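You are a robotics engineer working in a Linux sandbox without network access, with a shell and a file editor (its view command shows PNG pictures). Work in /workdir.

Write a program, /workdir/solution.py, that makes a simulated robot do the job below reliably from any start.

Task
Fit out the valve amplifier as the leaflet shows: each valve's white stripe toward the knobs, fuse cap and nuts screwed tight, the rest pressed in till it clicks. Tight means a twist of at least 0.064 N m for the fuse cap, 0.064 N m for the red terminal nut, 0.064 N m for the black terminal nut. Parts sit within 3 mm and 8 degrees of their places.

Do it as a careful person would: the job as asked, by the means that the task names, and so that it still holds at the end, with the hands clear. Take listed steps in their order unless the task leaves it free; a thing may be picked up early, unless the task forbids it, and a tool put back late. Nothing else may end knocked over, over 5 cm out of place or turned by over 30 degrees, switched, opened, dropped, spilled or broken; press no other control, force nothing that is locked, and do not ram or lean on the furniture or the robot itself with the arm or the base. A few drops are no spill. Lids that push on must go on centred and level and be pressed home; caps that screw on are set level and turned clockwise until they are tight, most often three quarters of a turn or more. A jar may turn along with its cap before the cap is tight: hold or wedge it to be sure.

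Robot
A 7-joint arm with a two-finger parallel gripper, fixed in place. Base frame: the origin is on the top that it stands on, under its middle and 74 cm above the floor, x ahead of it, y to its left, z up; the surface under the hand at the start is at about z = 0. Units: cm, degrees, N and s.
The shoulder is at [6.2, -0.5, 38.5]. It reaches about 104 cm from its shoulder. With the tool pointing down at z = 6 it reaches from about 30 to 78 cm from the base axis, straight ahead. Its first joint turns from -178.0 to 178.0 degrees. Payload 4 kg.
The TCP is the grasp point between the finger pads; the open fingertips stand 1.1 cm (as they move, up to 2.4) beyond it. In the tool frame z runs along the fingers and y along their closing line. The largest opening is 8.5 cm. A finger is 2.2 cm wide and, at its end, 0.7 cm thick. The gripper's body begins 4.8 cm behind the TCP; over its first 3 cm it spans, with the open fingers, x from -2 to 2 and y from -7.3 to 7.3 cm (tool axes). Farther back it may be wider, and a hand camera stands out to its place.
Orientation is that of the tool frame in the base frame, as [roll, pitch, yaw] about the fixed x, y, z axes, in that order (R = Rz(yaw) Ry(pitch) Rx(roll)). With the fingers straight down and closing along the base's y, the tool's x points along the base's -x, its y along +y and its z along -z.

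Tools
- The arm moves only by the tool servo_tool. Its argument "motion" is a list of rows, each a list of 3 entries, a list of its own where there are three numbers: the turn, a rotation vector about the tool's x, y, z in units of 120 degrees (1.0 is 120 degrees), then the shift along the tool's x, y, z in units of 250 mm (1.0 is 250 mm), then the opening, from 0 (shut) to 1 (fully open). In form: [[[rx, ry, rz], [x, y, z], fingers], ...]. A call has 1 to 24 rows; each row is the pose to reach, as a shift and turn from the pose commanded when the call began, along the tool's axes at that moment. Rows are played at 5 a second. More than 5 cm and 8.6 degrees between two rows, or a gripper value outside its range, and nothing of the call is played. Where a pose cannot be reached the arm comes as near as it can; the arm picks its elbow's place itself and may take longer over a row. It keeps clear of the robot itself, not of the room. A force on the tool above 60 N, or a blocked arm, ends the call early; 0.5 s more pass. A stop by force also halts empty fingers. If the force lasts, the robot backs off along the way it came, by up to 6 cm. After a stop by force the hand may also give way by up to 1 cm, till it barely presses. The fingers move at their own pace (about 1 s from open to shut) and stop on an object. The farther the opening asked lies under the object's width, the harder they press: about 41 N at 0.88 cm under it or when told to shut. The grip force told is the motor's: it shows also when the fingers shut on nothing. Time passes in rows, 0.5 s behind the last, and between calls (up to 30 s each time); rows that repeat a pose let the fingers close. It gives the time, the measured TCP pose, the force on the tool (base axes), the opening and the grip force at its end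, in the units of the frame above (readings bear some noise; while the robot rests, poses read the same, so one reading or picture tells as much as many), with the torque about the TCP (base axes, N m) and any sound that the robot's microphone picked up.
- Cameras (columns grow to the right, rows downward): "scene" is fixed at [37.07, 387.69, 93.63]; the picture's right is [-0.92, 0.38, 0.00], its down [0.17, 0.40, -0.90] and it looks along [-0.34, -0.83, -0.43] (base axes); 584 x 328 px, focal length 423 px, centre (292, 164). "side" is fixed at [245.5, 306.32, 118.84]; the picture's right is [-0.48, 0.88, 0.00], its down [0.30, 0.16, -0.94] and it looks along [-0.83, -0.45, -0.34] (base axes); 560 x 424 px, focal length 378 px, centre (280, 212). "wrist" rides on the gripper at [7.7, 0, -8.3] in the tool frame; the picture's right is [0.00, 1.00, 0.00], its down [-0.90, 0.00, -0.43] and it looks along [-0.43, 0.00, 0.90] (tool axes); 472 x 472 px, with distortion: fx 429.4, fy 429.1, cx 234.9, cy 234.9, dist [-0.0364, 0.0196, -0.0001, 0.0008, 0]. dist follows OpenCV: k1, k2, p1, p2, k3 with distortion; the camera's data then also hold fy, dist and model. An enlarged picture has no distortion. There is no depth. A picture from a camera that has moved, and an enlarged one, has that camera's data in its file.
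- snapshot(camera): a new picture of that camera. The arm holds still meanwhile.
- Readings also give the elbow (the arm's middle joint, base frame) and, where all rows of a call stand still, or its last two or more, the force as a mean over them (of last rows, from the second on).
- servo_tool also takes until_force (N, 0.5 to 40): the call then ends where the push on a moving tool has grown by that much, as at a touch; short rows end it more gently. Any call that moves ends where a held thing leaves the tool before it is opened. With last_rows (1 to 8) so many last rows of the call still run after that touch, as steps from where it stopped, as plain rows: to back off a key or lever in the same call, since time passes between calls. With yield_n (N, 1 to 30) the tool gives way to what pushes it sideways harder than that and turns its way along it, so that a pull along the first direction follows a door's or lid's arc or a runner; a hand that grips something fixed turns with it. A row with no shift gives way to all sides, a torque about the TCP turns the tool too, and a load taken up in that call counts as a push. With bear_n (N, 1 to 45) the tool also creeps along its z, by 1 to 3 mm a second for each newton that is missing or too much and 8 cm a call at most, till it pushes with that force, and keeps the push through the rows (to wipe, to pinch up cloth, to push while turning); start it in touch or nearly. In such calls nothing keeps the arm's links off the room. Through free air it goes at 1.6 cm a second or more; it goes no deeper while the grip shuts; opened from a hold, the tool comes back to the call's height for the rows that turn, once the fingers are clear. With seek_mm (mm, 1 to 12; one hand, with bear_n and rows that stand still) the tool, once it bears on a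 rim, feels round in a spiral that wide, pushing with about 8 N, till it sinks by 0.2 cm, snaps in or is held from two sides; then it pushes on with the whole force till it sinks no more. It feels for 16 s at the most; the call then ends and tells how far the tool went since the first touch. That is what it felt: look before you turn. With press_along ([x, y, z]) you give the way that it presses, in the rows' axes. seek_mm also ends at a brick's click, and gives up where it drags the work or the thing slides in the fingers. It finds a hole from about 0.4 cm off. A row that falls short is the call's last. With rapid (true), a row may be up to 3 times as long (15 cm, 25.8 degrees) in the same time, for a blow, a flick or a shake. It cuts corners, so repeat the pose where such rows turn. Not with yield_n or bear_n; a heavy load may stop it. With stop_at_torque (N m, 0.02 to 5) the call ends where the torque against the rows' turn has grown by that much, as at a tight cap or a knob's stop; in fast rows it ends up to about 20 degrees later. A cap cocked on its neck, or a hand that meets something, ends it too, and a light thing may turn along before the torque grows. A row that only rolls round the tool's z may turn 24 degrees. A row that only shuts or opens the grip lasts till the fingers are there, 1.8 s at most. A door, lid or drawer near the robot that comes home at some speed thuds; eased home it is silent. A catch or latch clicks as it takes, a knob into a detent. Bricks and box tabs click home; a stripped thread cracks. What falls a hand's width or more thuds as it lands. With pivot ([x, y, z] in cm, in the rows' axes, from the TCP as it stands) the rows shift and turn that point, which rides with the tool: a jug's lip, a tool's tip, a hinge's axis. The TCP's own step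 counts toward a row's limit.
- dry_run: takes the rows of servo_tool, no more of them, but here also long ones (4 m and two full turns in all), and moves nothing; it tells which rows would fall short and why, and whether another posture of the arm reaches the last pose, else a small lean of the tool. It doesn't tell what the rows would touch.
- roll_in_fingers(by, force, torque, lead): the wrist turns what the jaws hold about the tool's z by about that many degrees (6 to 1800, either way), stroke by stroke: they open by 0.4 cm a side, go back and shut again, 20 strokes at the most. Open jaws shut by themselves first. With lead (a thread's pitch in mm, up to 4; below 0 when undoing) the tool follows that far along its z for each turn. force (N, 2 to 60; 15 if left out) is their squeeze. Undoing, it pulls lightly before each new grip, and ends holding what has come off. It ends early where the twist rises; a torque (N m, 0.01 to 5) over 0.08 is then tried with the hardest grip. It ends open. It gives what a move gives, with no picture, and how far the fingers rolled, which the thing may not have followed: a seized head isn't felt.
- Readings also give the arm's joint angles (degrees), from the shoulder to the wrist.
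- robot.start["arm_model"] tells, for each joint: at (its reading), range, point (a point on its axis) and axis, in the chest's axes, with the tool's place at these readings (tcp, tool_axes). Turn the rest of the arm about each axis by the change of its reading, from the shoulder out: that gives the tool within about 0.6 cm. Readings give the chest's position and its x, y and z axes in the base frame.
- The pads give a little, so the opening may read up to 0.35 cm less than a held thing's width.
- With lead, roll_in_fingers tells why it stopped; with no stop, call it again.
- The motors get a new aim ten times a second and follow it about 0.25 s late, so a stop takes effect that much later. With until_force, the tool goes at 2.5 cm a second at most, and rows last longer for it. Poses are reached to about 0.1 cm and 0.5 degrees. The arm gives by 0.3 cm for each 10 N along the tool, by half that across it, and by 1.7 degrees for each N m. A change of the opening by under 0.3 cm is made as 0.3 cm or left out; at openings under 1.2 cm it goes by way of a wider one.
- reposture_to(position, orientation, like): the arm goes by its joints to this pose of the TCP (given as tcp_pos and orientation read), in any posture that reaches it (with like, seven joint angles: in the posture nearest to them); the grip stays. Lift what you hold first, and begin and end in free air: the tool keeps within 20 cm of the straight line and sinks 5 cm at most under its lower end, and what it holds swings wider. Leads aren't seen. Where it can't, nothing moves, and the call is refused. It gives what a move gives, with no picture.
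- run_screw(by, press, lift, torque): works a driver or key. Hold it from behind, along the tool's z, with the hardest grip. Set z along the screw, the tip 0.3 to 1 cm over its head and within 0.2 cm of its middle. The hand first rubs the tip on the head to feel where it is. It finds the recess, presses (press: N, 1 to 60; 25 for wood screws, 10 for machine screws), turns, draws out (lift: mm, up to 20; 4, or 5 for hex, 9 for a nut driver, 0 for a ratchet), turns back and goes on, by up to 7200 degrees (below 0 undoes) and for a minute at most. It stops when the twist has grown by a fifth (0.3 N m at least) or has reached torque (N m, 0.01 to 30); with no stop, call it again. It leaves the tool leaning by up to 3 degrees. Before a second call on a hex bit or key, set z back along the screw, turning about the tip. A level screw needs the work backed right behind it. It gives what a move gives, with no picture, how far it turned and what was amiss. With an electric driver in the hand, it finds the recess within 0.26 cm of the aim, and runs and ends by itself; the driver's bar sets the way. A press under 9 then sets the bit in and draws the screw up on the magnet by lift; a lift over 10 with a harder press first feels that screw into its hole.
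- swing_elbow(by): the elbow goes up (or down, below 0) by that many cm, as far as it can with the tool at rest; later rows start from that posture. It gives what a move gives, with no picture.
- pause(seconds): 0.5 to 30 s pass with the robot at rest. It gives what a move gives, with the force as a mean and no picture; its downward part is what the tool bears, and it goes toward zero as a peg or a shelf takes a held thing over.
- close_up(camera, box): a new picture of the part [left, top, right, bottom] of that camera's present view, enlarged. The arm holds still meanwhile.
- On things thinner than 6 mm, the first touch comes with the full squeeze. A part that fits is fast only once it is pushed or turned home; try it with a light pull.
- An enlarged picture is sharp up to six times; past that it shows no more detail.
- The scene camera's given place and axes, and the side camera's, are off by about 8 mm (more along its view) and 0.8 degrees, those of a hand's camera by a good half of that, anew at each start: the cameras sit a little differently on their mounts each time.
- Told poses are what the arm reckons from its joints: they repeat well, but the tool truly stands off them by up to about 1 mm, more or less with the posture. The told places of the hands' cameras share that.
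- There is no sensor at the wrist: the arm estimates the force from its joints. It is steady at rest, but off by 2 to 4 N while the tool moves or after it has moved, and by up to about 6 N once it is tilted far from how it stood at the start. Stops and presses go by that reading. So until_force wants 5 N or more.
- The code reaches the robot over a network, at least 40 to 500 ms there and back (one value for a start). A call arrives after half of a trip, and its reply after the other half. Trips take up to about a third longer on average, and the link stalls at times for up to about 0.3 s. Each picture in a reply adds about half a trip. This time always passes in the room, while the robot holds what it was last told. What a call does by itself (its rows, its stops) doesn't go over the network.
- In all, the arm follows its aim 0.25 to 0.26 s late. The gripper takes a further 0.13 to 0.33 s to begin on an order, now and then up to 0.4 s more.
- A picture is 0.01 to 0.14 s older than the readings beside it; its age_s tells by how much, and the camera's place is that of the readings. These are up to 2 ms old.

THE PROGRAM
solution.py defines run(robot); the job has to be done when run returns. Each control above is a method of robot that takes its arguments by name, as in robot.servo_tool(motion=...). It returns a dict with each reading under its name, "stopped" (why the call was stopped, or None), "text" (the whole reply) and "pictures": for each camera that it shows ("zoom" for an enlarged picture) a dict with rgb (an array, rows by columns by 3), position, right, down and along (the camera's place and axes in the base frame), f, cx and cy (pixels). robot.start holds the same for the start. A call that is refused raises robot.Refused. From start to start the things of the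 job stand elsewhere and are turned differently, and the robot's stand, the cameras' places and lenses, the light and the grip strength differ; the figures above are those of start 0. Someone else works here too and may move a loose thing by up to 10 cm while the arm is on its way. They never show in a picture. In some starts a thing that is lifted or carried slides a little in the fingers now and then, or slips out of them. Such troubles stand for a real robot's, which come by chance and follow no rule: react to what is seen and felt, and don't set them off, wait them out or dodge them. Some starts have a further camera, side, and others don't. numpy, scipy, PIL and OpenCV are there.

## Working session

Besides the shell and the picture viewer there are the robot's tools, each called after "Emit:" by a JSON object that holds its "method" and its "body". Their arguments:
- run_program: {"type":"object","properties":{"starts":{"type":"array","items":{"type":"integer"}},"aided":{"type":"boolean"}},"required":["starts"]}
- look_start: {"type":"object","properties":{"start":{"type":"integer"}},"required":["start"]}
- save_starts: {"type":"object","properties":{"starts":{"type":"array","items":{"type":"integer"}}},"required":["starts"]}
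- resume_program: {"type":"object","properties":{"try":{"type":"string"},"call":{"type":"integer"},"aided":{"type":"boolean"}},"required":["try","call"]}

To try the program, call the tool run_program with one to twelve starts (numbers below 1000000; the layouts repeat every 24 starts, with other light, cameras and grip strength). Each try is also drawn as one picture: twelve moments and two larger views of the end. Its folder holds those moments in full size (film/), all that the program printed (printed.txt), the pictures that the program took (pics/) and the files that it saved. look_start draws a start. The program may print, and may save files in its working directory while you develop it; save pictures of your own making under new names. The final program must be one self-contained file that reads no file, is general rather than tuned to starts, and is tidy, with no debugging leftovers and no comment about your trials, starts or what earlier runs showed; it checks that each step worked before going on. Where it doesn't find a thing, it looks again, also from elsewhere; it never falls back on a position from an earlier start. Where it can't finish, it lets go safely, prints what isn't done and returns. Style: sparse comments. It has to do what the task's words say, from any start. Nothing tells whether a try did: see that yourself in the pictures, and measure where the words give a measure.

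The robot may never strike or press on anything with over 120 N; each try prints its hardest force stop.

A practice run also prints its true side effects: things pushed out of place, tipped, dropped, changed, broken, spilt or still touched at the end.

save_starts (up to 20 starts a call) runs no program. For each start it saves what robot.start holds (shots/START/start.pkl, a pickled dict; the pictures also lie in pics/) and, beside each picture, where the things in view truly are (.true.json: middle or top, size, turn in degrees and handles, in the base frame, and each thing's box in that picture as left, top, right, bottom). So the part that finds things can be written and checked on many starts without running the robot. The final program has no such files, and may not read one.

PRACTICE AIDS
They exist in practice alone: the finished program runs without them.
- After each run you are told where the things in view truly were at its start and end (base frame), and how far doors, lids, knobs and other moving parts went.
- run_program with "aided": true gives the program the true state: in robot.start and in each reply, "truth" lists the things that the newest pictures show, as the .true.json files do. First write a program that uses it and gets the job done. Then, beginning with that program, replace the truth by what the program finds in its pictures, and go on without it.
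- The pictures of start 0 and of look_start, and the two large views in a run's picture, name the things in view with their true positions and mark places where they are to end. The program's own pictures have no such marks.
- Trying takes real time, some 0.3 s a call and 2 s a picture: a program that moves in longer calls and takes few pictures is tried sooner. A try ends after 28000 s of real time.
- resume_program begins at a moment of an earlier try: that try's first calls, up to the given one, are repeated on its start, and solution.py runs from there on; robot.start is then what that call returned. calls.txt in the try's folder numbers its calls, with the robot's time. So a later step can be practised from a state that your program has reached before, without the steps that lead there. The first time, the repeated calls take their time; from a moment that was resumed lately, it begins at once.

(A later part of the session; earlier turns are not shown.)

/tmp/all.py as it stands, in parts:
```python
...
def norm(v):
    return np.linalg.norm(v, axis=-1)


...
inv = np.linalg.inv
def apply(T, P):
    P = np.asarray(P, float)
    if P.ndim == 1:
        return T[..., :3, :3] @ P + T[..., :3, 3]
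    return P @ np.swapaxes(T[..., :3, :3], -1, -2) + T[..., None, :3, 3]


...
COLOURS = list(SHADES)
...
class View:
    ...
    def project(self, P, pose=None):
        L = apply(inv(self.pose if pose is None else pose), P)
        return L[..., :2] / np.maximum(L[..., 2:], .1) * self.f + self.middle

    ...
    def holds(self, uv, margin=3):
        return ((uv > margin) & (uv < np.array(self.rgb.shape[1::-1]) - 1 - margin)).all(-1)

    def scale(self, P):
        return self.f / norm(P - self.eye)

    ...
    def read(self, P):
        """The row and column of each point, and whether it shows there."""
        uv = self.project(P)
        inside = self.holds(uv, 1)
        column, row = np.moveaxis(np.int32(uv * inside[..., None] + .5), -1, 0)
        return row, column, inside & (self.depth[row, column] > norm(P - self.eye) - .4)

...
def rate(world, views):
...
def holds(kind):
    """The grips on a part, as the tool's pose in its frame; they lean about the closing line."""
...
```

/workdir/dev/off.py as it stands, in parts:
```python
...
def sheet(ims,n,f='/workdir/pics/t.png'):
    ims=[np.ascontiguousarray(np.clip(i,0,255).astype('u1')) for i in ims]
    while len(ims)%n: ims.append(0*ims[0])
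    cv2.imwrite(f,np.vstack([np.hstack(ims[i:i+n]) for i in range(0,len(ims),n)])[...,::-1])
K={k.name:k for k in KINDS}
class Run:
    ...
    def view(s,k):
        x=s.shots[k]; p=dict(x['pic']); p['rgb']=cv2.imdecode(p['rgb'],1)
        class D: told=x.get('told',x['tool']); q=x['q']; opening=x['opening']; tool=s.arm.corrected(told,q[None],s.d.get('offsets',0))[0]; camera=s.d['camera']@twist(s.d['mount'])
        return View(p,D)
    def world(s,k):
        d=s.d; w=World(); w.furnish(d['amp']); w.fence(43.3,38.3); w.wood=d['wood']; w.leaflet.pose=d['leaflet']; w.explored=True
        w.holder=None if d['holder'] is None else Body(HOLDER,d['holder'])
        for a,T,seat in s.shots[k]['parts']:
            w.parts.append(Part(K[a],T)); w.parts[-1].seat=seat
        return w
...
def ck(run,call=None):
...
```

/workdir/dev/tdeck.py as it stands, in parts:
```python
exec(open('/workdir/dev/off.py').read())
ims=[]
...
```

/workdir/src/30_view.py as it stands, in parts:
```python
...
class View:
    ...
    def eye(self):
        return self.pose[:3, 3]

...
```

```bash
cd /workdir; for s in 157 158 159 160 161 162; do echo == $s; grep -E "DROP|TROUBLE|FITTED|MISSING|SURVEY|Error|Late|NONE" runs/043_start$s/log.txt | cut -c1-130 | grep -v "slipped out" | awk '{ $1=""; print }' | tail -n 26; done
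```

```text
== 157
 c256 p97] EXAMINE black terminal nut [-0.06 17.28 0.95] NONE
 c262 p100] EXAMINE black terminal nut [ 2.22 13.71 0.85] NONE
 c281 p105] EXAMINE black terminal nut [ 5.55 12.36 0.85] NONE
 c323 p124] SURVEY
 c329 p126] EXAMINE black terminal nut [ 1.22 12.7 0.95] NONE
 c340 p129] EXAMINE black terminal nut [-0.36 17.25 0.95] NONE
 c348 p132] EXAMINE black terminal nut [ 5.8 12.49 0.95] NONE
 c359 p135] EXAMINE black terminal nut [-1.68 15.12 0.95] NONE
 c367 p138] EXAMINE black terminal nut [8.13 9.36 0.85] NONE
 c374 p141] EXAMINE black terminal nut [-3.4 14.19 0.95] NONE
 c401 p150] EXAMINE black terminal nut [10.93 5.4 0.85] NONE
 c403 p151] MISSING no black terminal nut is in sight
 c480 p160] DROP capacitor [-5.07 -0.78 18.74]
 c580 p174] FITTED capacitor True dz 0.0 err [-0.02 0.08 0.04] tilt 0.0 0 yaw -89.9 166.0
 c628 p178] DROP red terminal nut [ 4.67 -0.83 16.69]
 c653 p184] TROUBLE the grip on the black terminal nut failed
 c674 p189] TROUBLE the grip on the black terminal nut failed
 c696 p194] TROUBLE the grip on the black terminal nut failed
 c706 p198] EXAMINE black terminal nut [33.5 18.48 6.54] NONE
 c720 p201] TROUBLE something is in the way
 c737 p206] TROUBLE something is in the way
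 c757 p211] TROUBLE something is in the way
 c775 p216] TROUBLE something is in the way
 c795 p221] TROUBLE the grip on the black terminal nut failed
 c817 p226] TROUBLE the grip on the black terminal nut failed
 c857 p235] TROUBLE no way to grip the red terminal nut
== 158
 c86 p30] DROP red terminal nut [ 9.81 1.11 16.49]
 c121 p38] FITTED red terminal nut True dz 0.0 err [ 0.04 0. -0.38] tilt 0.0 0 yaw -135.0 -58.0
 c210 p47] DROP capacitor [-10.76 4.2 18.27]
 c249 p52] FITTED capacitor True dz 0.0 err [0.02 0. 0.05] tilt 0.0 0 yaw -135.0 16.0
 c306 p56] DROP large knob [ 2.81 -3.78 16.3 ]
 c358 p64] FITTED large knob True dz 0.0 err [ 0.03 -0. 0.16] tilt 0.0 0 yaw -135.0 106.0
 c380 p68] DROP small knob [ 0.69 0.5 16.6 ]
 c548 p87] FITTED small knob True dz 0.0 err [-0.02 0.04 0.14] tilt 0.0 0 yaw -135.0 165.0
 c571 p91] DROP lamp lens [-2.5 -7.12 16.41]
 c722 p109] FITTED lamp lens True dz 0.0 err [0. 0.07 0.15] tilt 0.0 0 yaw -135.0 75.0
 c754 p113] DROP fuse cap [-7.38 -4.57 16.44]
 c884 p133] FITTED fuse cap True dz 0.0 err [-0.01 0.07 -0.35] tilt 0.0 0 yaw -135.0 -142.0
 c917 p137] DROP black terminal nut [ 7.09 -2.97 16.37]
 c955 p145] FITTED black terminal nut True dz 0.0 err [ 0.04 0.11 -0.38] tilt 0.0 0 yaw -135.0 -76.0
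 c1039 p157] DROP small valve [-6.52 -2.5 20.1 ]
 c1132 p172] FITTED small valve True dz 0.0 err [0.06 0.08 0.1 ] tilt 0.0 0 yaw -135.0 -135.0
== 159
 c151 p35] DROP capacitor [ 0.65 1.49 18.78]
 c245 p48] FITTED capacitor True dz 0.0 err [0.03 0.09 0.04] tilt 0.0 0 yaw -134.9 -1.0
 c329 p60] DROP small valve [-6.96 2.99 20.12]
 c375 p70] FITTED small valve True dz 0.0 err [-0.05 0.07 0.09] tilt 0.0 0 yaw -134.9 -135.0
 c401 p74] DROP red terminal nut [ 3.82 -1.57 16.41]
 c435 p82] FITTED red terminal nut True dz 0.0 err [ 0.04 0.07 -0.39] tilt 0.0 0 yaw -134.9 -29.0
 c480 p86] DROP fuse cap [-7.88 -2.99 16.55]
 c525 p105] SURVEY
 c554 p112] FITTED fuse cap True dz 0.0 err [-0.01 0.05 -0.36] tilt 0.0 0 yaw -134.9 120.0
 c578 p116] DROP small knob [-2.2 -1.23 16.39]
 c680 p129] FITTED small knob True dz 0.0 err [-0.02 0.02 0.13] tilt 0.0 0 yaw -134.9 16.0
 c711 p133] DROP lamp lens [-3.53 -2.58 16.41]
 c854 p151] FITTED lamp lens True dz 0.0 err [-0. 0.05 0.14] tilt 0.0 0 yaw -134.9 105.0
 c908 p155] DROP black terminal nut [ 6.81 -4.06 16.54]
 c942 p163] FITTED black terminal nut True dz 0.0 err [-0.05 0.07 -0.39] tilt 0.0 0 yaw -134.9 -156.0
 c977 p167] DROP large knob [-2.86 0.43 16.4 ]
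 c1023 p186] SURVEY
 c1043 p190] TROUBLE the grip on the large knob failed
 c1091 p211] SURVEY
 c1160 p238] SURVEY
 c1187 p247] MISSING no large knob is in sight
== 160
 c87 p30] DROP black terminal nut [ 8.78 -1.55 16.65]
 c151 p39] TROUBLE the black terminal nut has moved
 c157 p41] EXAMINE black terminal nut [ 2.15 -34.61 0.82] NONE
 c212 p49] FITTED black terminal nut True dz 0.0 err [ 0.02 0.05 -0.43] tilt 0.0 0 yaw -134.9 -90.0
 c237 p53] DROP fuse cap [-8.59 -2.69 16.6 ]
 c280 p61] FITTED fuse cap True dz 0.0 err [ 0.04 0.05 -0.4 ] tilt 0.0 0 yaw -134.9 -63.0
 c363 p72] DROP small valve [-6.27 0.76 20.24]
 c372 p75] EXAMINE small valve [30.4 -9.73 9.8 ] NONE
 c459 p89] FITTED small valve True dz 0.0 err [0.01 0.06 0.05] tilt 0.0 0 yaw -134.9 -135.0
 c553 p98] DROP capacitor [ 1.97 2.51 18.26]
 c613 p106] FITTED capacitor True dz 0.0 err [-0.01 0.09 0. ] tilt 0.0 0 yaw -134.9 -15.0
 c654 p110] DROP red terminal nut [ 5.75 -6.44 16.47]
 c706 p118] FITTED red terminal nut True dz 0.0 err [ 0.01 0.05 -0.43] tilt 0.0 0 yaw -134.9 -95.0
 c756 p122] DROP small knob [ 1.1 0.71 16.69]
 c885 p137] FITTED small knob True dz 0.0 err [0.04 0.1 0.09] tilt 0.0 0 yaw -134.9 90.0
 c923 p155] SURVEY
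 c956 p159] DROP large knob [-1.22 0.38 16.57]
 c1001 p178] SURVEY
 c1010 p180] EXAMINE large knob [-27. -2.75 1.69] NONE
 c1056 p189] FITTED large knob True dz 0.0 err [-0.01 0.06 0.11] tilt 0.0 0 yaw -134.9 140.0
 c1118 p196] FITTED lamp lens True dz 0.0 err [0.05 0.04 0.1 ] tilt 0.0 0 yaw -134.9 -98.0
== 161
 c80 p30] DROP small knob [ 5.49 0.29 16.59]
 c123 p49] SURVEY
 c175 p56] FITTED small knob True dz 0.0 err [-0. -0.01 0.12] tilt 0.0 0 yaw -135.0 16.0
 c220 p60] DROP capacitor [-5.37 -0.05 18.45]
 c262 p79] SURVEY
 c299 p86] FITTED capacitor True dz 0.0 err [0.04 0.05 0.03] tilt 0.0 0 yaw -135.0 -120.0
 c322 p90] DROP red terminal nut [ 2. -5.58 16.37]
 c368 p99] FITTED red terminal nut True dz 0.0 err [ 0.05 0.05 -0.41] tilt 0.0 0 yaw -135.0 150.0
 c437 p109] DROP small valve [-7.14 3.09 20.11]
 c486 p120] FITTED small valve True dz 0.0 err [-0.02 0.02 0.07] tilt 0.0 0 yaw -135.0 -135.0
 c515 p124] DROP lamp lens [-3.32 -3.21 16.34]
 c608 p137] FITTED lamp lens True dz 0.0 err [0.02 0.02 0.12] tilt 0.0 0 yaw -135.0 -45.0
 c632 p141] DROP black terminal nut [11.92 -0.94 16.35]
 c726 p154] FITTED black terminal nut True dz 0.0 err [ 0.06 0.05 -0.41] tilt 0.0 0 yaw -135.0 -149.0
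 c759 p158] DROP fuse cap [-7.17 -5.41 16.55]
 c802 p177] SURVEY
 c840 p184] FITTED fuse cap True dz 0.0 err [ 0.02 0.01 -0.38] tilt 0.0 0 yaw -135.0 -96.0
 c852 p187] TROUBLE the large knob has moved
 c862 p189] EXAMINE large knob [ -0.44 -34.83 0.93] NONE
 c902 p208] SURVEY
 c934 p212] DROP large knob [-7.98 -1.14 16.26]
 c976 p231] SURVEY
 c1024 p238] FITTED large knob True dz 0.0 err [0.05 0.04 0.14] tilt 0.0 0 yaw -135.0 142.0
== 162
 c109 p30] DROP black terminal nut [12.22 -1.42 16.47]
 c152 p49] SURVEY
 c172 p54] EXAMINE black terminal nut [18.28 16.58 0.93] NONE
 c233 p66] TROUBLE no way to grip the black terminal nut
 c238 p68] TROUBLE no way to grip the black terminal nut
 c243 p70] TROUBLE no way to grip the black terminal nut
 c248 p72] TROUBLE no way to grip the black terminal nut
 c253 p74] TROUBLE no way to grip the black terminal nut
 c258 p76] TROUBLE no way to grip the black terminal nut
 c263 p78] TROUBLE no way to grip the black terminal nut
 c268 p80] TROUBLE no way to grip the black terminal nut
```

```bash
cd /workdir; grep -E "KNOWN|STEP|EXAMINE|SURVEY|TROUBLE|DROP" runs/043_start157/log.txt | head -16 | cut -c1-900; echo; grep -vE "refit" runs/043_start162/log.txt | sed -n 1,30p | cut -c1-200
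```

```text
[158 c58 p26] KNOWN [ 0.31  0.09 -0.2  -0.01  0.65  0.17] [-0.   -0.   -0.01 -0.05  0.01  0.03  0.  ] [np.float64(43.4), np.float64(38.4)] [('fuse', [34.0, 42.0, 2.0], 0, 1.0), ('transformer cover', [35.0, -15.0, 3.0], 0, 0.92), ('transformer cover', [58.0, -9.0, 3.0], 0, 0.88), ('valve shield', [12.0, 32.0, 2.0], 90, 0.88), ('valve shield', [7.0, 53.0, 2.0], 90, 0.88), ('capacitor', [41.0, -3.0, 2.0], 90, 0.94), ('capacitor', [47.0, -17.0, 2.0], 90, 0.92), ('medium valve', [24.0, 49.0, 2.0], 88, 0.86), ('small valve', [40.0, 60.0, 1.0], 91, 0.83), ('small valve', [53.0, 63.0, 1.0], 91, 0.81), ('large valve', [50.0, 44.0, 2.0], 86, 0.7), ('large valve', [51.0, 51.0, 2.0], 86, 0.68), ('large knob', [19.0, -6.0, 1.0], 0, 0.94), ('small knob', [45.0, 17.0, 1.0], 0, 0.85), ('fuse cap', [26.0, -3.0, 1.0], 0, 0.83), ('black terminal nut', [22.0, -17.0, 1.0], 0, 0.91), ('red terminal nut', [48.
[158 c58 p26] STEP black terminal nut (13.8, -6.8)
[183 c62 p28] EXAMINE black terminal nut [ 22.26 -16.68   0.85] score 1.04 err [ 0.07  0.04 -0.04] tilt 0.0 0 yaw -0.0 129.0 False
[229 c89 p30] DROP black terminal nut [13.6   0.89 16.56]
[231 c91 p30] TROUBLE the black terminal nut slipped out
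[315 c134 p49] SURVEY
[315 c134 p49] STEP black terminal nut (13.8, -6.8)
[335 c139 p51] EXAMINE black terminal nut [25.83 -2.67  1.15] score 0.83 err [ 0.08  0.02 -0.05] tilt 0.0 0 yaw -0.0 142.0 False
[406 c176 p69] SURVEY
[446 c196 p75] EXAMINE black terminal nut [ 1.59 14.    0.95] NONE
[539 c205 p77] EXAMINE black terminal nut [-3.15 13.14  0.95] NONE
[566 c212 p80] EXAMINE black terminal nut [-0.49 16.05  0.95] NONE
[590 c220 p83] EXAMINE black terminal nut [ 7.1  10.51  0.95] NONE
[615 c229 p86] EXAMINE black terminal nut [ 1.52 12.7   0.95] NONE
[639 c239 p89] EXAMINE black terminal nut [-2.21 14.74  0.95] NONE
[654 c246 p92] EXAMINE black terminal nut [7.88 9.39 0.85] NONE

[173 c61 p26] KNOWN [-0.6  -0.04  0.67 -0.02 -0.15  0.01] [-0.   -0.01 -0.03  0.02  0.03  0.04 -0.  ] [np.float64(43.4), np.float64(38.6)] [('fuse', [36.0, 39.0, 2.0], 0, 1.0), ('transformer cover', [
[174 c61 p26] STEP black terminal nut (13.8, -6.8)
[196 c65 p28] EXAMINE black terminal nut [16.31 -8.64  0.85] score 0.92 err [-0.03  0.03 -0.03] tilt 0.0 0 yaw 0.0 126.0 False
[198 c65 p28]  plan 5.3 goal [24.19  0.21  6.23] 0 hold [0.93 0.   3.02] lean 24/23 open 2.2 2.2
[224 c80 p30]  took w 1.89 1.89
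[267 c109 p30] DROP black terminal nut [12.22 -1.42 16.47]
[269 c111 p30] TROUBLE the black terminal nut slipped out
[347 c152 p49] SURVEY
[347 c152 p49] STEP black terminal nut (13.8, -6.8)
[367 c156 p51]   mouth black terminal nut [0. 0.] 2
[375 c158 p52]   mouth black terminal nut [1.57 0.  ] 1
[375 c158 p52] EXAMINE black terminal nut [13.39 21.61  0.95] score 0.82 err [ 0.03 -0.07 -0.07] tilt 90.0 90 yaw 57.9 59.0 False
[397 c158 p52]  way_out (44, array([ 4.9, -4.9,  0. ]))
[415 c163 p52]      servo_tool {'until_force': 6} [13.12, 22.48, 4.32] F [-0.1, 0.0, 1.5] w 0.0 stopped in row 10: the force on the tool changed by as much as was asked; the commanded pose now lies on
[420 c167 p52] STEP black terminal nut (13.8, -6.8)
[430 c172 p54] EXAMINE black terminal nut [18.28 16.58  0.93] NONE
[448 c178 p57]   mouth black terminal nut [0.   2.78] 1
[448 c178 p57] EXAMINE black terminal nut [14.44 20.26  0.85] score 0.85 err [-0.04 -0.04 -0.05] tilt 180.0 180 yaw -180.0 59.0 False
[452 c178 p57]  way_out (38, array([4., 0., 0.]))
[464 c183 p57]      servo_tool {'until_force': 6} [14.48, 21.18, 3.85] F [1.0, 0.9, 1.7] w 0.0 stopped in row 10: the force on the tool changed by as much as was asked; the commanded pose now lies on 
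[470 c187 p57] STEP black terminal nut (13.8, -6.8)
[483 c192 p59]   mouth black terminal nut [3.09 0.  ] 1
[483 c192 p59] EXAMINE black terminal nut [18.46 20.26  0.85] score 0.83 err [ 0.02 -0.02 -0.08] tilt 180.0 180 yaw -180.0 59.0 False
[502 c196 p61]   mouth valve shield [0.   2.77] 1
[502 c196 p61] EXAMINE valve shield [10.44 25.49  2.05] score 0.93 err [-0.04 -0.05 -0.06] tilt 90.0 90 yaw 132.4 42.0 False
[508 c196 p61]  plan 6.0 goal [24.75 40.46  2.05] 90 hold [1.16 0.   4.33] lean 29/30 open 0.6 2.2
[531 c212 p63]  took w 4.07 4.1
[561 c222 p64]   inhand [ -0.27 -18.68   0.3 ] 0.14 0.08 602 err [-0.19  0.08 -0.13] tilt 90.0 118 yaw -119.3 -1.0
[570 c226 p64]      servo_tool {'until_force': 6} [28.56, 38.48, 3.04] F [-0.7, 2.0, 2.4] w 3.97 stopped in row 5: the force on the tool changed by as much as was asked; the commanded pose now lies on
[572 c228 p64] STEP black terminal nut (13.8, -6.8)
```

```bash
cd /workdir; export OMP_NUM_THREADS=1 OPENBLAS_NUM_THREADS=1; cat dev/tdeck.py | head -30; python3 - <<'P'
exec(open('/workdir/dev/off.py').read())
r=Run('043_start157')
P=np.array([13,42.9,.9]); ims=[]
for k in range(30,70):
    v=r.view(k); uv=v.project(P)
    if v.holds(uv,15) and apply(inv(v.pose),P)[2]>0:
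        x,y=np.int32(uv); im=cv2.copyMakeBorder(v.rgb,60,60,60,60,0)[y:y+120,x:x+120]; im=cv2.resize(im,(240,240)); cv2.putText(im,str(k),(4,16),0,.55,(0,255,0),2); ims.append(im)
        print(k,[(t['centre'],t['tilt']) for t in r.shots[k]['truth'] if 'black' in t['name']])
sheet(ims[:10],5)
d=ck('043_start157',134); c=d.world.cells; i=norm(c-P*[1,1,0]).argmin(); print(d.world.bare.ravel()[i],d.world.bench.ravel()[i],d.world.tumbled and [k.name for k in d.world.tumbled])
P
```

```text
exec(open('/workdir/dev/off.py').read())
ims=[]
for n,k0,name,P in ((151,66,'red terminal nut',(24.7,-11.6,6.6)),(153,71,'fuse cap',(33.1,-3.6,6.8)),(154,181,'black terminal nut',(20.8,11.1,6.5)),(154,151,'capacitor',(26.1,26.4,10.2)),(155,61,'lamp lens',(30.8,26,7.9)),(156,84,'fuse cap',(34.6,-3.8,6.8))):
    R=Run('042_start%d'%n); P=np.array(P); kind=K[name]
    t=[t for t in R.shots[k0]['truth'] if t['name']==name and norm(P-t['centre'])<1]; w=R.world(k0)
    ks=[k for k in range(k0,k0+19) if R.view(k).holds(R.view(k).project(P),20)]
    V=[R.view(k0)]; rate(w,V); best=[]
    for tilt in (0,90,180):
        T=frame(P*[1,1,0]+5.6*EZ)@turn(EZ,np.arange(0,360,20))@kind.rest(tilt); s=likeness(kind.skin,T,V); best.append(s.max())
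    V=[R.view(k0)]; before=list(w.parts); w.tumble(kind); rescan(w,V,P,16)
    print(n,name,apply(inv(w.amp.pose),P).round(1),t and t[0]['tilt'],np.array(best),[(p.kind.name[:8],p.middle.round(1),round(p.tilt),round(float(p.score),2)) for p in w.parts if p not in before])
    for k in ks[:2]:
        v=R.view(k); x,y=np.int32(v.project(P)); im=np.pad(v.rgb,((50,50),(50,50),(0,0)))[y:y+100,x:x+100]; ims.append(cv2.resize(im,(230,230),interpolation=cv2.INTER_CUBIC))

37 []
38 [([19.5, 72.0, 0.8], 0), ([25.0, 69.2, 0.8], 0)]
39 [([19.5, 72.0, 0.8], 0)]
46 [([33.3, 18.5, 6.5], 90)]
56 []
57 [([19.5, 72.0, 0.8], 0), ([25.0, 69.2, 0.8], 0)]
58 [([19.5, 72.0, 0.8], 0), ([25.0, 69.2, 0.8], 0)]
59 []
65 [([19.5, 72.0, 0.8], 0), ([25.0, 69.2, 0.8], 0)]
66 [([33.3, 18.5, 6.5], 90)]
True True ['fuse cap', 'black terminal nut']
```

View /workdir/pics/t.png

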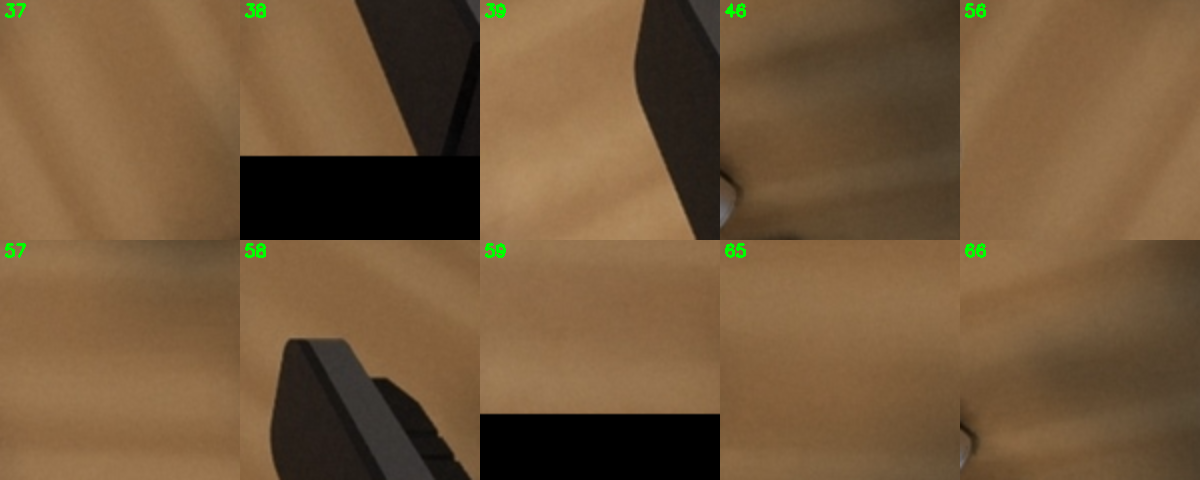

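```bash
cd /workdir; export OMP_NUM_THREADS=1 OPENBLAS_NUM_THREADS=1; grep -vE "refit|mouth" runs/043_start157/log.txt | awk -F'[c ]' '$3>=628' | cut -c1-170 | head -50; python3 - <<'P'
exec(open('/workdir/dev/off.py').read())
r=Run('043_start157')
P=np.array([33.3,18.5,6.5]); ims=[]; ev=[]
w=r.world(49)
for k in range(30,49):
    v=r.view(k); uv=v.project(P)
    if v.holds(uv,15) and apply(inv(v.pose),P)[2]>0:
        rate(w,[v])
        x,y=np.int32(uv); im=cv2.copyMakeBorder(v.rgb,50,50,50,50,0)[y:y+100,x:x+100]; im=cv2.resize(im,(200,200)); cv2.putText(im,str(k),(4,16),0,.55,(0,255,0),2); ims.append(im)
        e=np.float32(v.evidence[...,COLOURS.index('black')])*127+128; e=cv2.copyMakeBorder(e,50,50,50,50,0)[y:y+100,x:x+100]; ev.append(np.dstack([cv2.resize(e,(200,200))]*3))
n=min(6,len(ims)); sheet(ims[:n]+ev[:n],n)
P
```

```text
[1404 c628 p178] DROP red terminal nut [ 4.67 -0.83 16.69]
[1406 c630 p178] TROUBLE the red terminal nut slipped out
[1410 c634 p179] STEP red terminal nut (9, -6.8)
[1417 c638 p181] EXAMINE red terminal nut [28.72 17.03  6.48] score 0.8 err [-0.02  0.03 -0.09] tilt 180.0 180 yaw -180.0 54.0 False
[1451 c642 p183] EXAMINE black terminal nut [33.11 18.52  6.58] score 0.33 err [ 0.04 -0.    0.02] tilt 90.0 90 yaw 157.3 157.0 False
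[1459 c642 p183]  plan 15.5 goal [18.16 63.46  0.94] 90 hold [2.59 0.   0.93] lean 29/0 open 2.2 2.2
[1477 c653 p184]      servo_tool {} [34.57, 17.7, 9.36] F [0.0, -0.3, 2.8] w 1.08 stopped in row 2: the held thing left the tool; the commanded pose is now the measured o
[1477 c653 p184] TROUBLE the grip on the black terminal nut failed
[1479 c655 p184] STEP red terminal nut (9, -6.8)
[1488 c660 p186] EXAMINE red terminal nut [28.48 17.03  6.41] score 0.99 err [-0.01  0.03 -0.08] tilt 180.0 180 yaw 180.0 54.0 False
[1519 c664 p188] EXAMINE black terminal nut [33.26 18.46  6.53] score 0.53 err [-0.06  0.01  0.03] tilt 90.0 90 yaw -22.9 158.0 False
[1528 c664 p188]  plan 15.7 goal [19.75 63.04  0.94] 90 hold [-2.59  0.    0.93] lean 30/0 open 2.2 2.2
[1548 c674 p189]      servo_tool {} [34.7, 17.66, 9.47] F [0.8, -0.6, 7.0] w 0.6 stopped in row 2: the held thing left the tool; the commanded pose is now the measured on
[1548 c674 p189] TROUBLE the grip on the black terminal nut failed
[1549 c675 p189] STEP red terminal nut (9, -6.8)
[1559 c680 p191] EXAMINE red terminal nut [28.49 17.03  6.42] score 0.99 err [-0.01  0.02 -0.07] tilt 180.0 180 yaw 180.0 54.0 False
[1592 c684 p193] EXAMINE black terminal nut [33.27 18.53  6.54] score 0.43 err [-0.02  0.   -0.07] tilt 90.0 90 yaw 157.5 157.0 False
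[1600 c684 p193]  plan 15.5 goal [18.16 63.46  0.94] 90 hold [2.59 0.   0.73] lean 29/0 open 2.2 2.2
[1615 c696 p194]      servo_tool {} [34.65, 17.7, 9.45] F [0.4, 0.3, 5.7] w 0.69 stopped in row 2: the held thing left the tool; the commanded pose is now the measured on
[1615 c696 p194] TROUBLE the grip on the black terminal nut failed
[1616 c697 p194] STEP red terminal nut (9, -6.8)
[1624 c702 p196] EXAMINE red terminal nut [28.49 17.02  6.43] score 1.0 err [-0.02  0.02 -0.06] tilt 180.0 180 yaw 180.0 54.0 False
[1654 c706 p198] EXAMINE black terminal nut [33.5  18.48  6.54] NONE
[1661 c710 p200] EXAMINE black terminal nut [34.99 18.15  6.58] score 0.49 err [ 0.04 -0.02 -0.04] tilt 90.0 90 yaw 166.6 162.0 False
[1669 c710 p200]  plan 10.9 goal [18.16 63.46  0.94] 90 hold [2.59 0.   0.93] lean 15/0 open 1.2 2.2
[1680 c720 p201]      servo_tool {'until_force': 10} [34.2, 18.31, 9.51] F [-0.5, 0.1, 2.1] w 3.08 stopped in row 4: the force on the tool changed by as much as was asked
[1680 c720 p201] TROUBLE something is in the way
[1681 c721 p201] STEP red terminal nut (9, -6.8)
[1689 c726 p203] EXAMINE red terminal nut [28.48 17.02  6.44] score 1.15 err [-0.03  0.07 -0.07] tilt 180.0 180 yaw 180.0 54.0 False
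[1727 c731 p205] EXAMINE black terminal nut [34.91 18.22  6.55] score 0.7 err [ 0.03 -0.   -0.05] tilt 90.0 90 yaw -17.9 162.0 False
[1734 c731 p205]  plan 11.4 goal [19.75 63.04  0.94] 90 hold [-2.59  0.    0.73] lean 14/0 open 1.2 2.2
[1745 c737 p206]      servo_tool {'until_force': 10} [34.33, 18.46, 9.48] F [-0.9, -1.2, 3.0] w 3.15 stopped in row 4: the force on the tool changed by as much as was ask
[1745 c737 p206] TROUBLE something is in the way
[1745 c738 p206] STEP red terminal nut (9, -6.8)
[1754 c743 p208] EXAMINE red terminal nut [28.47 17.07  6.43] score 1.01 err [ 0.01  0.02 -0.08] tilt 180.0 180 yaw -180.0 54.0 False
[1790 c747 p210] EXAMINE black terminal nut [34.93 18.16  6.55] score 0.74 err [ 0.04 -0.06 -0.05] tilt 90.0 90 yaw -17.8 162.0 False
[1798 c747 p210]  plan 11.7 goal [ 47.79 -13.33   0.94] 90 hold [2.59 0.   0.73] lean 14/0 open 1.2 2.2
[1808 c757 p211]      servo_tool {'until_force': 10} [34.29, 18.57, 9.49] F [-1.0, -0.6, 3.3] w 3.08 stopped in row 4: the force on the tool changed by as much as was ask
[1808 c757 p211] TROUBLE something is in the way
[1809 c758 p211] STEP red terminal nut (9, -6.8)
[1818 c763 p213] EXAMINE red terminal nut [28.51 17.02  6.42] score 1.01 err [-0.02  0.02 -0.07] tilt 180.0 180 yaw -180.0 54.0 False
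[1858 c767 p215] EXAMINE black terminal nut [34.92 18.22  6.55] score 0.71 err [ 0.05 -0.03 -0.1 ] tilt 90.0 90 yaw -17.7 162.0 False
[1866 c767 p215]  plan 12.2 goal [18.16 63.46  0.94] 90 hold [2.59 0.   0.53] lean 14/0 open 1.2 2.2
[1877 c775 p216]      servo_tool {'until_force': 10} [34.4, 18.64, 9.49] F [-2.1, -0.4, 1.8] w 3.13 stopped in row 4: the force on the tool changed by as much as was aske
[1877 c775 p216] TROUBLE something is in the way
[1877 c776 p216] STEP red terminal nut (9, -6.8)
[1886 c781 p218] EXAMINE red terminal nut [28.48 17.02  6.43] score 1.15 err [-0.03  0.06 -0.09] tilt 180.0 180 yaw -180.0 54.0 False
[1925 c785 p220] EXAMINE black terminal nut [34.92 18.25  6.5 ] score 0.72 err [ 0.05 -0.02 -0.06] tilt 90.0 90 yaw -17.7 162.0 False
[1931 c785 p220]  plan 11.7 goal [12.09 43.03  0.94] 90 hold [2.59 0.   0.93] lean 14/0 open 2.2 2.2
[1945 c795 p221]      servo_tool {} [34.95, 18.02, 9.59] F [-0.6, -0.4, 1.4] w 1.03 stopped in row 2: the held thing left the tool; the commanded pose is now the measured
```

View /workdir/pics/t.png

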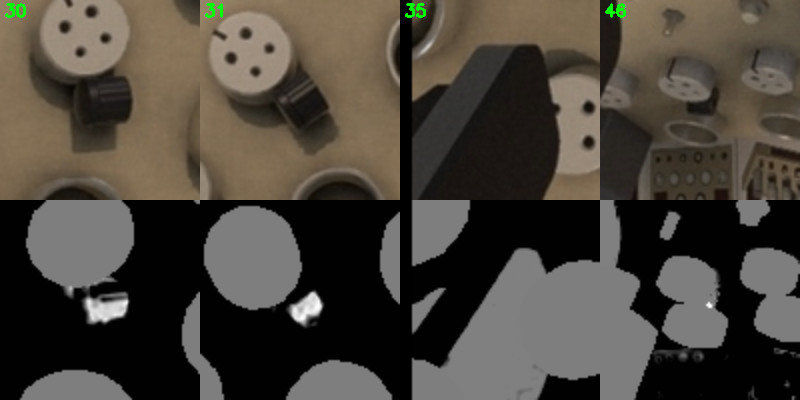

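```bash
cd /workdir; export OMP_NUM_THREADS=1 OPENBLAS_NUM_THREADS=1; awk -F'[c ]' '$3>=977' runs/043_start159/log.txt | grep -v "refit large knob 0.15" | cut -c1-170 | head -40; python3 - <<'P'
exec(open('/workdir/dev/off.py').read())
r=Run('043_start159')
P=np.array([34,-10.2,7.2]); ims=[]; ev=[]
w=r.world(190)
for k in [167,168,169,186,187,188,189,190,191,192,193,194,195]:
    v=r.view(k); uv=v.project(P)
    if v.holds(uv,15) and apply(inv(v.pose),P)[2]>0:
        rate(w,[v]); h=int(4.5*v.scale(P))
        x,y=np.int32(uv); im=cv2.copyMakeBorder(v.rgb,h,h,h,h,0)[y:y+2*h,x:x+2*h]; im=cv2.resize(im,(170,170)); cv2.putText(im,str(k),(4,16),0,.55,(0,255,0),2); ims.append(im)
        e=np.float32(v.evidence[...,COLOURS.index('brown')])*127+128; e=cv2.copyMakeBorder(e,h,h,h,h,0)[y:y+2*h,x:x+2*h]; ev.append(np.dstack([cv2.resize(e,(170,170))]*3))
        print(k,[(t['centre'],t['tilt']) for t in r.shots[k]['truth'] if 'large knob' in t['name']])
n=min(7,len(ims)); sheet(ims[:n]+ev[:n],n)
P
```

```text
[1683 c977 p167] DROP large knob [-2.86  0.43 16.4 ]
[1684 c979 p167] TROUBLE the large knob slipped out
[1745 c1023 p186] SURVEY
[1745 c1023 p186] STEP large knob (-3.3, -6.8)
[1763 c1028 p188]    refit small knob 0.5 share 0.14 err [ 7.98 -1.62 -0.43] tilt 93.7 0 yaw 176.6 16.0
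[1763 c1028 p188]    refit small knob 0.5 share 0.2 err [ 8.04 -1.67 -0.56] tilt 1.4 0 yaw 0.0 16.0
[1763 c1028 p188]    refit small knob 0.5 share 0.18 err [ 8.05 -1.66 -0.51] tilt 94.7 0 yaw -179.5 16.0
[1763 c1028 p188]    refit small knob 0.5 share 0.24 err [ 8.37 -1.5  -0.16] tilt 88.7 0 yaw 31.6 16.0
[1763 c1028 p188]    refit small knob 0.15 share 0.21 err [ 8.34 -1.48  0.07] tilt 90.0 0 yaw 120.3 16.0
[1763 c1028 p188]    refit small knob 0.5 share 0.23 err [ 8.18 -1.64 -0.5 ] tilt 91.5 0 yaw -122.5 16.0
[1763 c1028 p188]    refit small knob 0.5 share 0.23 err [ 8.32 -1.6  -0.38] tilt 90.4 0 yaw -86.0 16.0
[1763 c1028 p188]    refit small knob 0.5 share 0.23 err [ 8.47 -1.25  0.25] tilt 90.2 0 yaw -45.9 16.0
[1763 c1028 p188]    refit small knob 0.15 share 0.28 err [ 8.51 -1.24  0.13] tilt 90.0 0 yaw 18.2 16.0
[1763 c1028 p188]    refit small knob 0.5 share 0.23 err [ 8.   -1.28 -0.51] tilt 92.0 0 yaw -20.5 16.0
[1764 c1028 p188]    refit large knob 0.5 share 0.24 err [-1.2   0.16 -0.37] tilt 91.0 40 yaw 174.8 -27.0
[1764 c1028 p188]    refit large knob 0.5 share 0.38 err [-0.15 -0.1  -0.62] tilt 1.6 40 yaw -0.0 -27.0
[1764 c1028 p188]    refit large knob 0.5 share 0.2 err [-0.99 -0.1  -0.41] tilt 88.8 40 yaw 5.0 -27.0
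[1764 c1028 p188]    refit large knob 0.5 share 0.18 err [-0.6  -0.52 -0.16] tilt 89.1 40 yaw 30.2 -27.0
[1764 c1028 p188]    refit large knob 0.5 share 0.24 err [-0.46 -0.66 -0.3 ] tilt 88.8 40 yaw 61.5 -27.0
[1764 c1028 p188]    refit large knob 0.5 share 0.27 err [-0.1  0.2  0. ] tilt 93.7 40 yaw -79.0 -27.0
[1764 c1028 p188]    refit large knob 0.5 share 0.3 err [-0.28  0.11 -0.41] tilt 91.8 40 yaw -60.6 -27.0
[1764 c1028 p188]    refit large knob 0.5 share 0.35 err [-0.4   0.11  0.01] tilt 89.0 40 yaw 152.6 -27.0
[1764 c1028 p188]   mouth large knob [0. 0.] 2
[1766 c1030 p189]   mouth large knob [0.   0.04] 1
[1766 c1030 p189]    refit large knob 0.5 share 0.37 err [-0.24  0.18 -0.05] tilt 89.6 40 yaw 160.2 -27.0
[1767 c1030 p189]    refit small knob 0.5 share 0.28 err [ 8.69 -0.54  1.07] tilt 83.5 0 yaw 145.9 16.0
[1767 c1030 p189] EXAMINE large knob [ 33.65 -11.33   6.83] score 0.59 err [-0.22  0.14 -0.08] tilt 90.0 40 yaw -125.4 -27.0 False
[1783 c1030 p189]  plan 6.0 goal [53.73 17.34  1.69] 90 hold [2.18 0.   1.  ] lean 0/0 open 2.2 2.2
[1792 c1035 p190]    refit large knob 0.2 share 0.37 err [-0.3   0.2  -0.08] tilt 90.0 40 yaw -127.1 -27.0
[1797 c1043 p190]      servo_tool {} [33.72, -10.18, 9.5] F [1.7, 0.5, 1.8] w 2.11 stopped in row 2: the held thing left the tool; the commanded pose is now the measured 
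[1797 c1043 p190] TROUBLE the grip on the large knob failed
[1799 c1044 p190] STEP large knob (-3.3, -6.8)
[1806 c1049 p192]    refit small knob 0.5 share 0.43 err [ 9.54 -1.34 -0.03] tilt 94.1 0 yaw 142.8 16.0
[1806 c1049 p192]    refit small knob 0.15 share 0.4 err [ 9.56 -1.37  0.09] tilt 90.0 0 yaw -128.7 16.0
[1806 c1049 p192]    refit small knob 0.5 share 0.36 err [ 9.37 -1.27 -0.18] tilt 2.6 0 yaw -0.0 16.0
[1806 c1049 p192]    refit small knob 0.15 share 0.35 err [ 9.33 -1.27 -0.17] tilt 0.0 0 yaw 0.0 16.0
[1806 c1049 p192]    refit small knob 0.5 share 0.37 err [ 9.41 -1.27  0.27] tilt 90.8 0 yaw 170.4 16.0
[1806 c1049 p192]    refit small knob 0.15 share 0.36 err [ 9.38 -1.36  0.12] tilt 90.0 0 yaw -103.6 16.0
[1806 c1049 p192]    refit small knob 0.5 share 0.5 err [ 9.41 -1.01  0.78] tilt 92.2 0 yaw -153.3 16.0
[1807 c1049 p192]    refit small knob 0.5 share 0.59 err [ 9.47 -1.07  0.72] tilt 92.2 0 yaw -129.1 16.0
167 [([34.0, -10.5, 7.4], 40)]
168 [([34.0, -10.5, 7.4], 40)]
186 [([34.0, -10.5, 7.4], 40)]
187 [([34.0, -10.5, 7.4], 40)]
188 [([34.0, -10.5, 7.4], 40)]
189 [([34.0, -10.5, 7.4], 40)]
190 [([34.0, -10.2, 7.2], 90)]
191 [([34.0, -10.2, 7.2], 90)]
192 [([34.0, -10.2, 7.2], 90)]
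193 [([34.0, -10.2, 7.2], 90)]
```

View /workdir/pics/t.png

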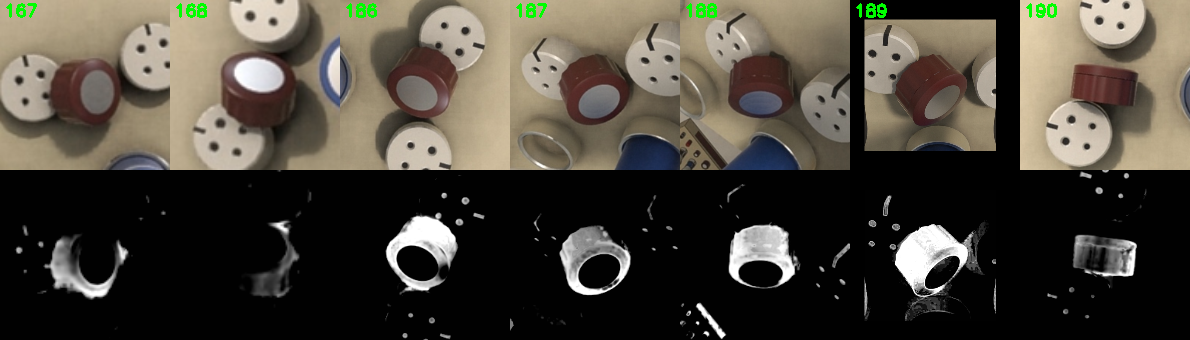

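```bash
cd /workdir; export OMP_NUM_THREADS=1 OPENBLAS_NUM_THREADS=1; cat > dev/tshade.py <<'P'
exec(open('/workdir/dev/off.py').read())
import re
src=open('/workdir/src/30_view.py').read()
out={}
def shades(v,wood):
    s=v.shades()-wood
    plain=np.float32(norm(s[...,1:]/[.07,.1])<1)+np.float32(1e-4)
    small=cv2.resize(np.dstack([plain*s[...,0]*(plain>.5),plain]),None,fx=.125,fy=.125,interpolation=cv2.INTER_AREA)
    small=cv2.GaussianBlur(small,(0,0),3*v.f/v.eye[2]/8); n=cv2.resize(small[...,0]/small[...,1],v.rgb.shape[1::-1]); s[...,0]-=n
    return s,n
for run in sorted(glob.glob('/workdir/runs/043_*')+glob.glob('/workdir/runs/042_*')):
    r=Run(run.split('/')[-1]); seen=set()
    for k,x in enumerate(r.shots):
        for t in x['truth'] or []:
            kind=K.get(t['name'])
            if kind and kind.height<3 and t['centre'][2]>6 and not x['held']:
                L=apply(inv(r.d['amp']),t['centre']); 
                if abs(L[1]+6.8)<.5: continue
                key=(t['name'],tuple(np.round(t['centre'])))
                v=r.view(k); P=np.array(t['centre']); uv=v.project(P)
                if key in seen or not v.holds(uv,20) or norm(v.eye-P)<28: continue
                seen.add(key); s,n=shades(v,r.d['wood']); h=max(1,int(.55*kind.radius*v.scale(P))); x0,y0=np.int32(uv+.5)
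                a=s[y0-h:y0+h+1,x0-h:x0+h+1].reshape(-1,3)
                w=r.world(k); w.parts=[]; rate(w,[v]); e=np.float32(v.evidence[y0-h:y0+h+1,x0-h:x0+h+1,COLOURS.index(kind.solids[0].colour)]).mean()
                print(run[-3:],k,t['name'][:9].ljust(9),str(t['tilt']).rjust(3),np.median(a,0),np.percentile(a[:,0],[15,85]),'norm %.2f'%n[y0,x0],'ev %.2f'%e)
P
python3 dev/tshade.py | sort -k3,4
```

```text
154 181 black ter   0 [-0.33 -0.17 -0.33] [-0.38 -0.16] norm -0.55 ev 0.49
157 202 black ter  90 [-0.35 -0.17 -0.35] [-0.63 -0.12] norm -0.68 ev 0.41
157 222 black ter  90 [-0.39 -0.17 -0.34] [-0.62 -0.02] norm -0.71 ev 0.28
157 227 black ter  90 [-0.26 -0.18 -0.34] [-0.46 -0.  ] norm -0.78 ev 0.26
157 30 black ter  90 [-0.14 -0.16 -0.33] [-0.32  0.25] norm -0.78 ev -0.08
158 137 black ter   0 [-0.6  -0.18 -0.33] [-0.65 -0.47] norm -0.16 ev 0.97
159 155 black ter   0 [-0.92 -0.17 -0.32] [-0.99 -0.65] norm 0.03 ev 0.98
160 30 black ter  90 [-0.31 -0.17 -0.33] [-0.38 -0.01] norm -0.69 ev 0.35
161 141 black ter 180 [-0.69 -0.18 -0.34] [-1.89 -0.58] norm -0.20 ev 0.61
153 71 fuse cap    0 [-0.37 -0.18 -0.34] [-0.42 -0.26] norm 0.00 ev 1.00
156 84 fuse cap    0 [-0.2  -0.19 -0.34] [-0.27 -0.16] norm -0.03 ev 1.00
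158 113 fuse cap   90 [ 0.69 -0.21 -0.34] [0.53 0.88] norm -0.90 ev -0.99
159 86 fuse cap    0 [-0.44 -0.18 -0.34] [-0.49 -0.34] norm 0.15 ev 1.00
160 53 fuse cap    0 [-0.23 -0.19 -0.34] [-0.27 -0.19] norm -0.11 ev 1.00
161 158 fuse cap    0 [-0.33 -0.19 -0.35] [-0.38 -0.26] norm 0.04 ev 1.00
155 61 lamp lens   0 [ 0.32 -0.96  0.26] [0.29 0.4 ] norm -0.07 ev 0.92
159 133 lamp lens  90 [ 0.42 -1.04  0.31] [0.37 0.46] norm -0.47 ev 1.00
158 56 large kno   4 [ 0.25 -0.15 -0.3 ] [0.24 0.26] norm -0.25 ev -0.92
159 167 large kno  40 [ 0.86 -0.08 -0.31] [0.08 1.17] norm -1.16 ev -0.73
160 159 large kno   0 [ 0.57 -0.17 -0.3 ] [0.53 0.59] norm -0.54 ev -0.93
161 212 large kno   0 [ 0.32 -0.17 -0.3 ] [0.22 0.41] norm -0.21 ev -0.89
151 66 red termi  90 [-0.64  0.77 -0.27] [-0.73 -0.17] norm -0.11 ev 0.99
157 178 red termi 180 [-0.35  0.85 -0.27] [-1.43 -0.11] norm -0.53 ev 0.71
158 30 red termi   0 [-0.06  0.84 -0.24] [-0.13  0.1 ] norm -0.68 ev 0.92
159 74 red termi   0 [-0.4   0.89 -0.24] [-0.49 -0.32] norm -0.29 ev 0.99
160 110 red termi   0 [-0.46  0.89 -0.24] [-0.51 -0.29] norm -0.34 ev 0.99
161 90 red termi  90 [-0.66  0.82 -0.26] [-0.8  -0.24] norm -0.01 ev 0.99
158 68 small kno  90 [-0.06  0.29 -0.26] [-0.26  0.14] norm -0.66 ev 0.41
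159 116 small kno 180 [-0.91  0.3  -0.26] [-1.77 -0.88] norm 0.13 ev 0.69
160 122 small kno  90 [ 0.06  0.34 -0.27] [-0.01  0.11] norm -0.85 ev -0.14
161 30 small kno   0 [ 0.69 -0.17 -0.3 ] [0.6  0.74] norm -0.56 ev -0.96
```

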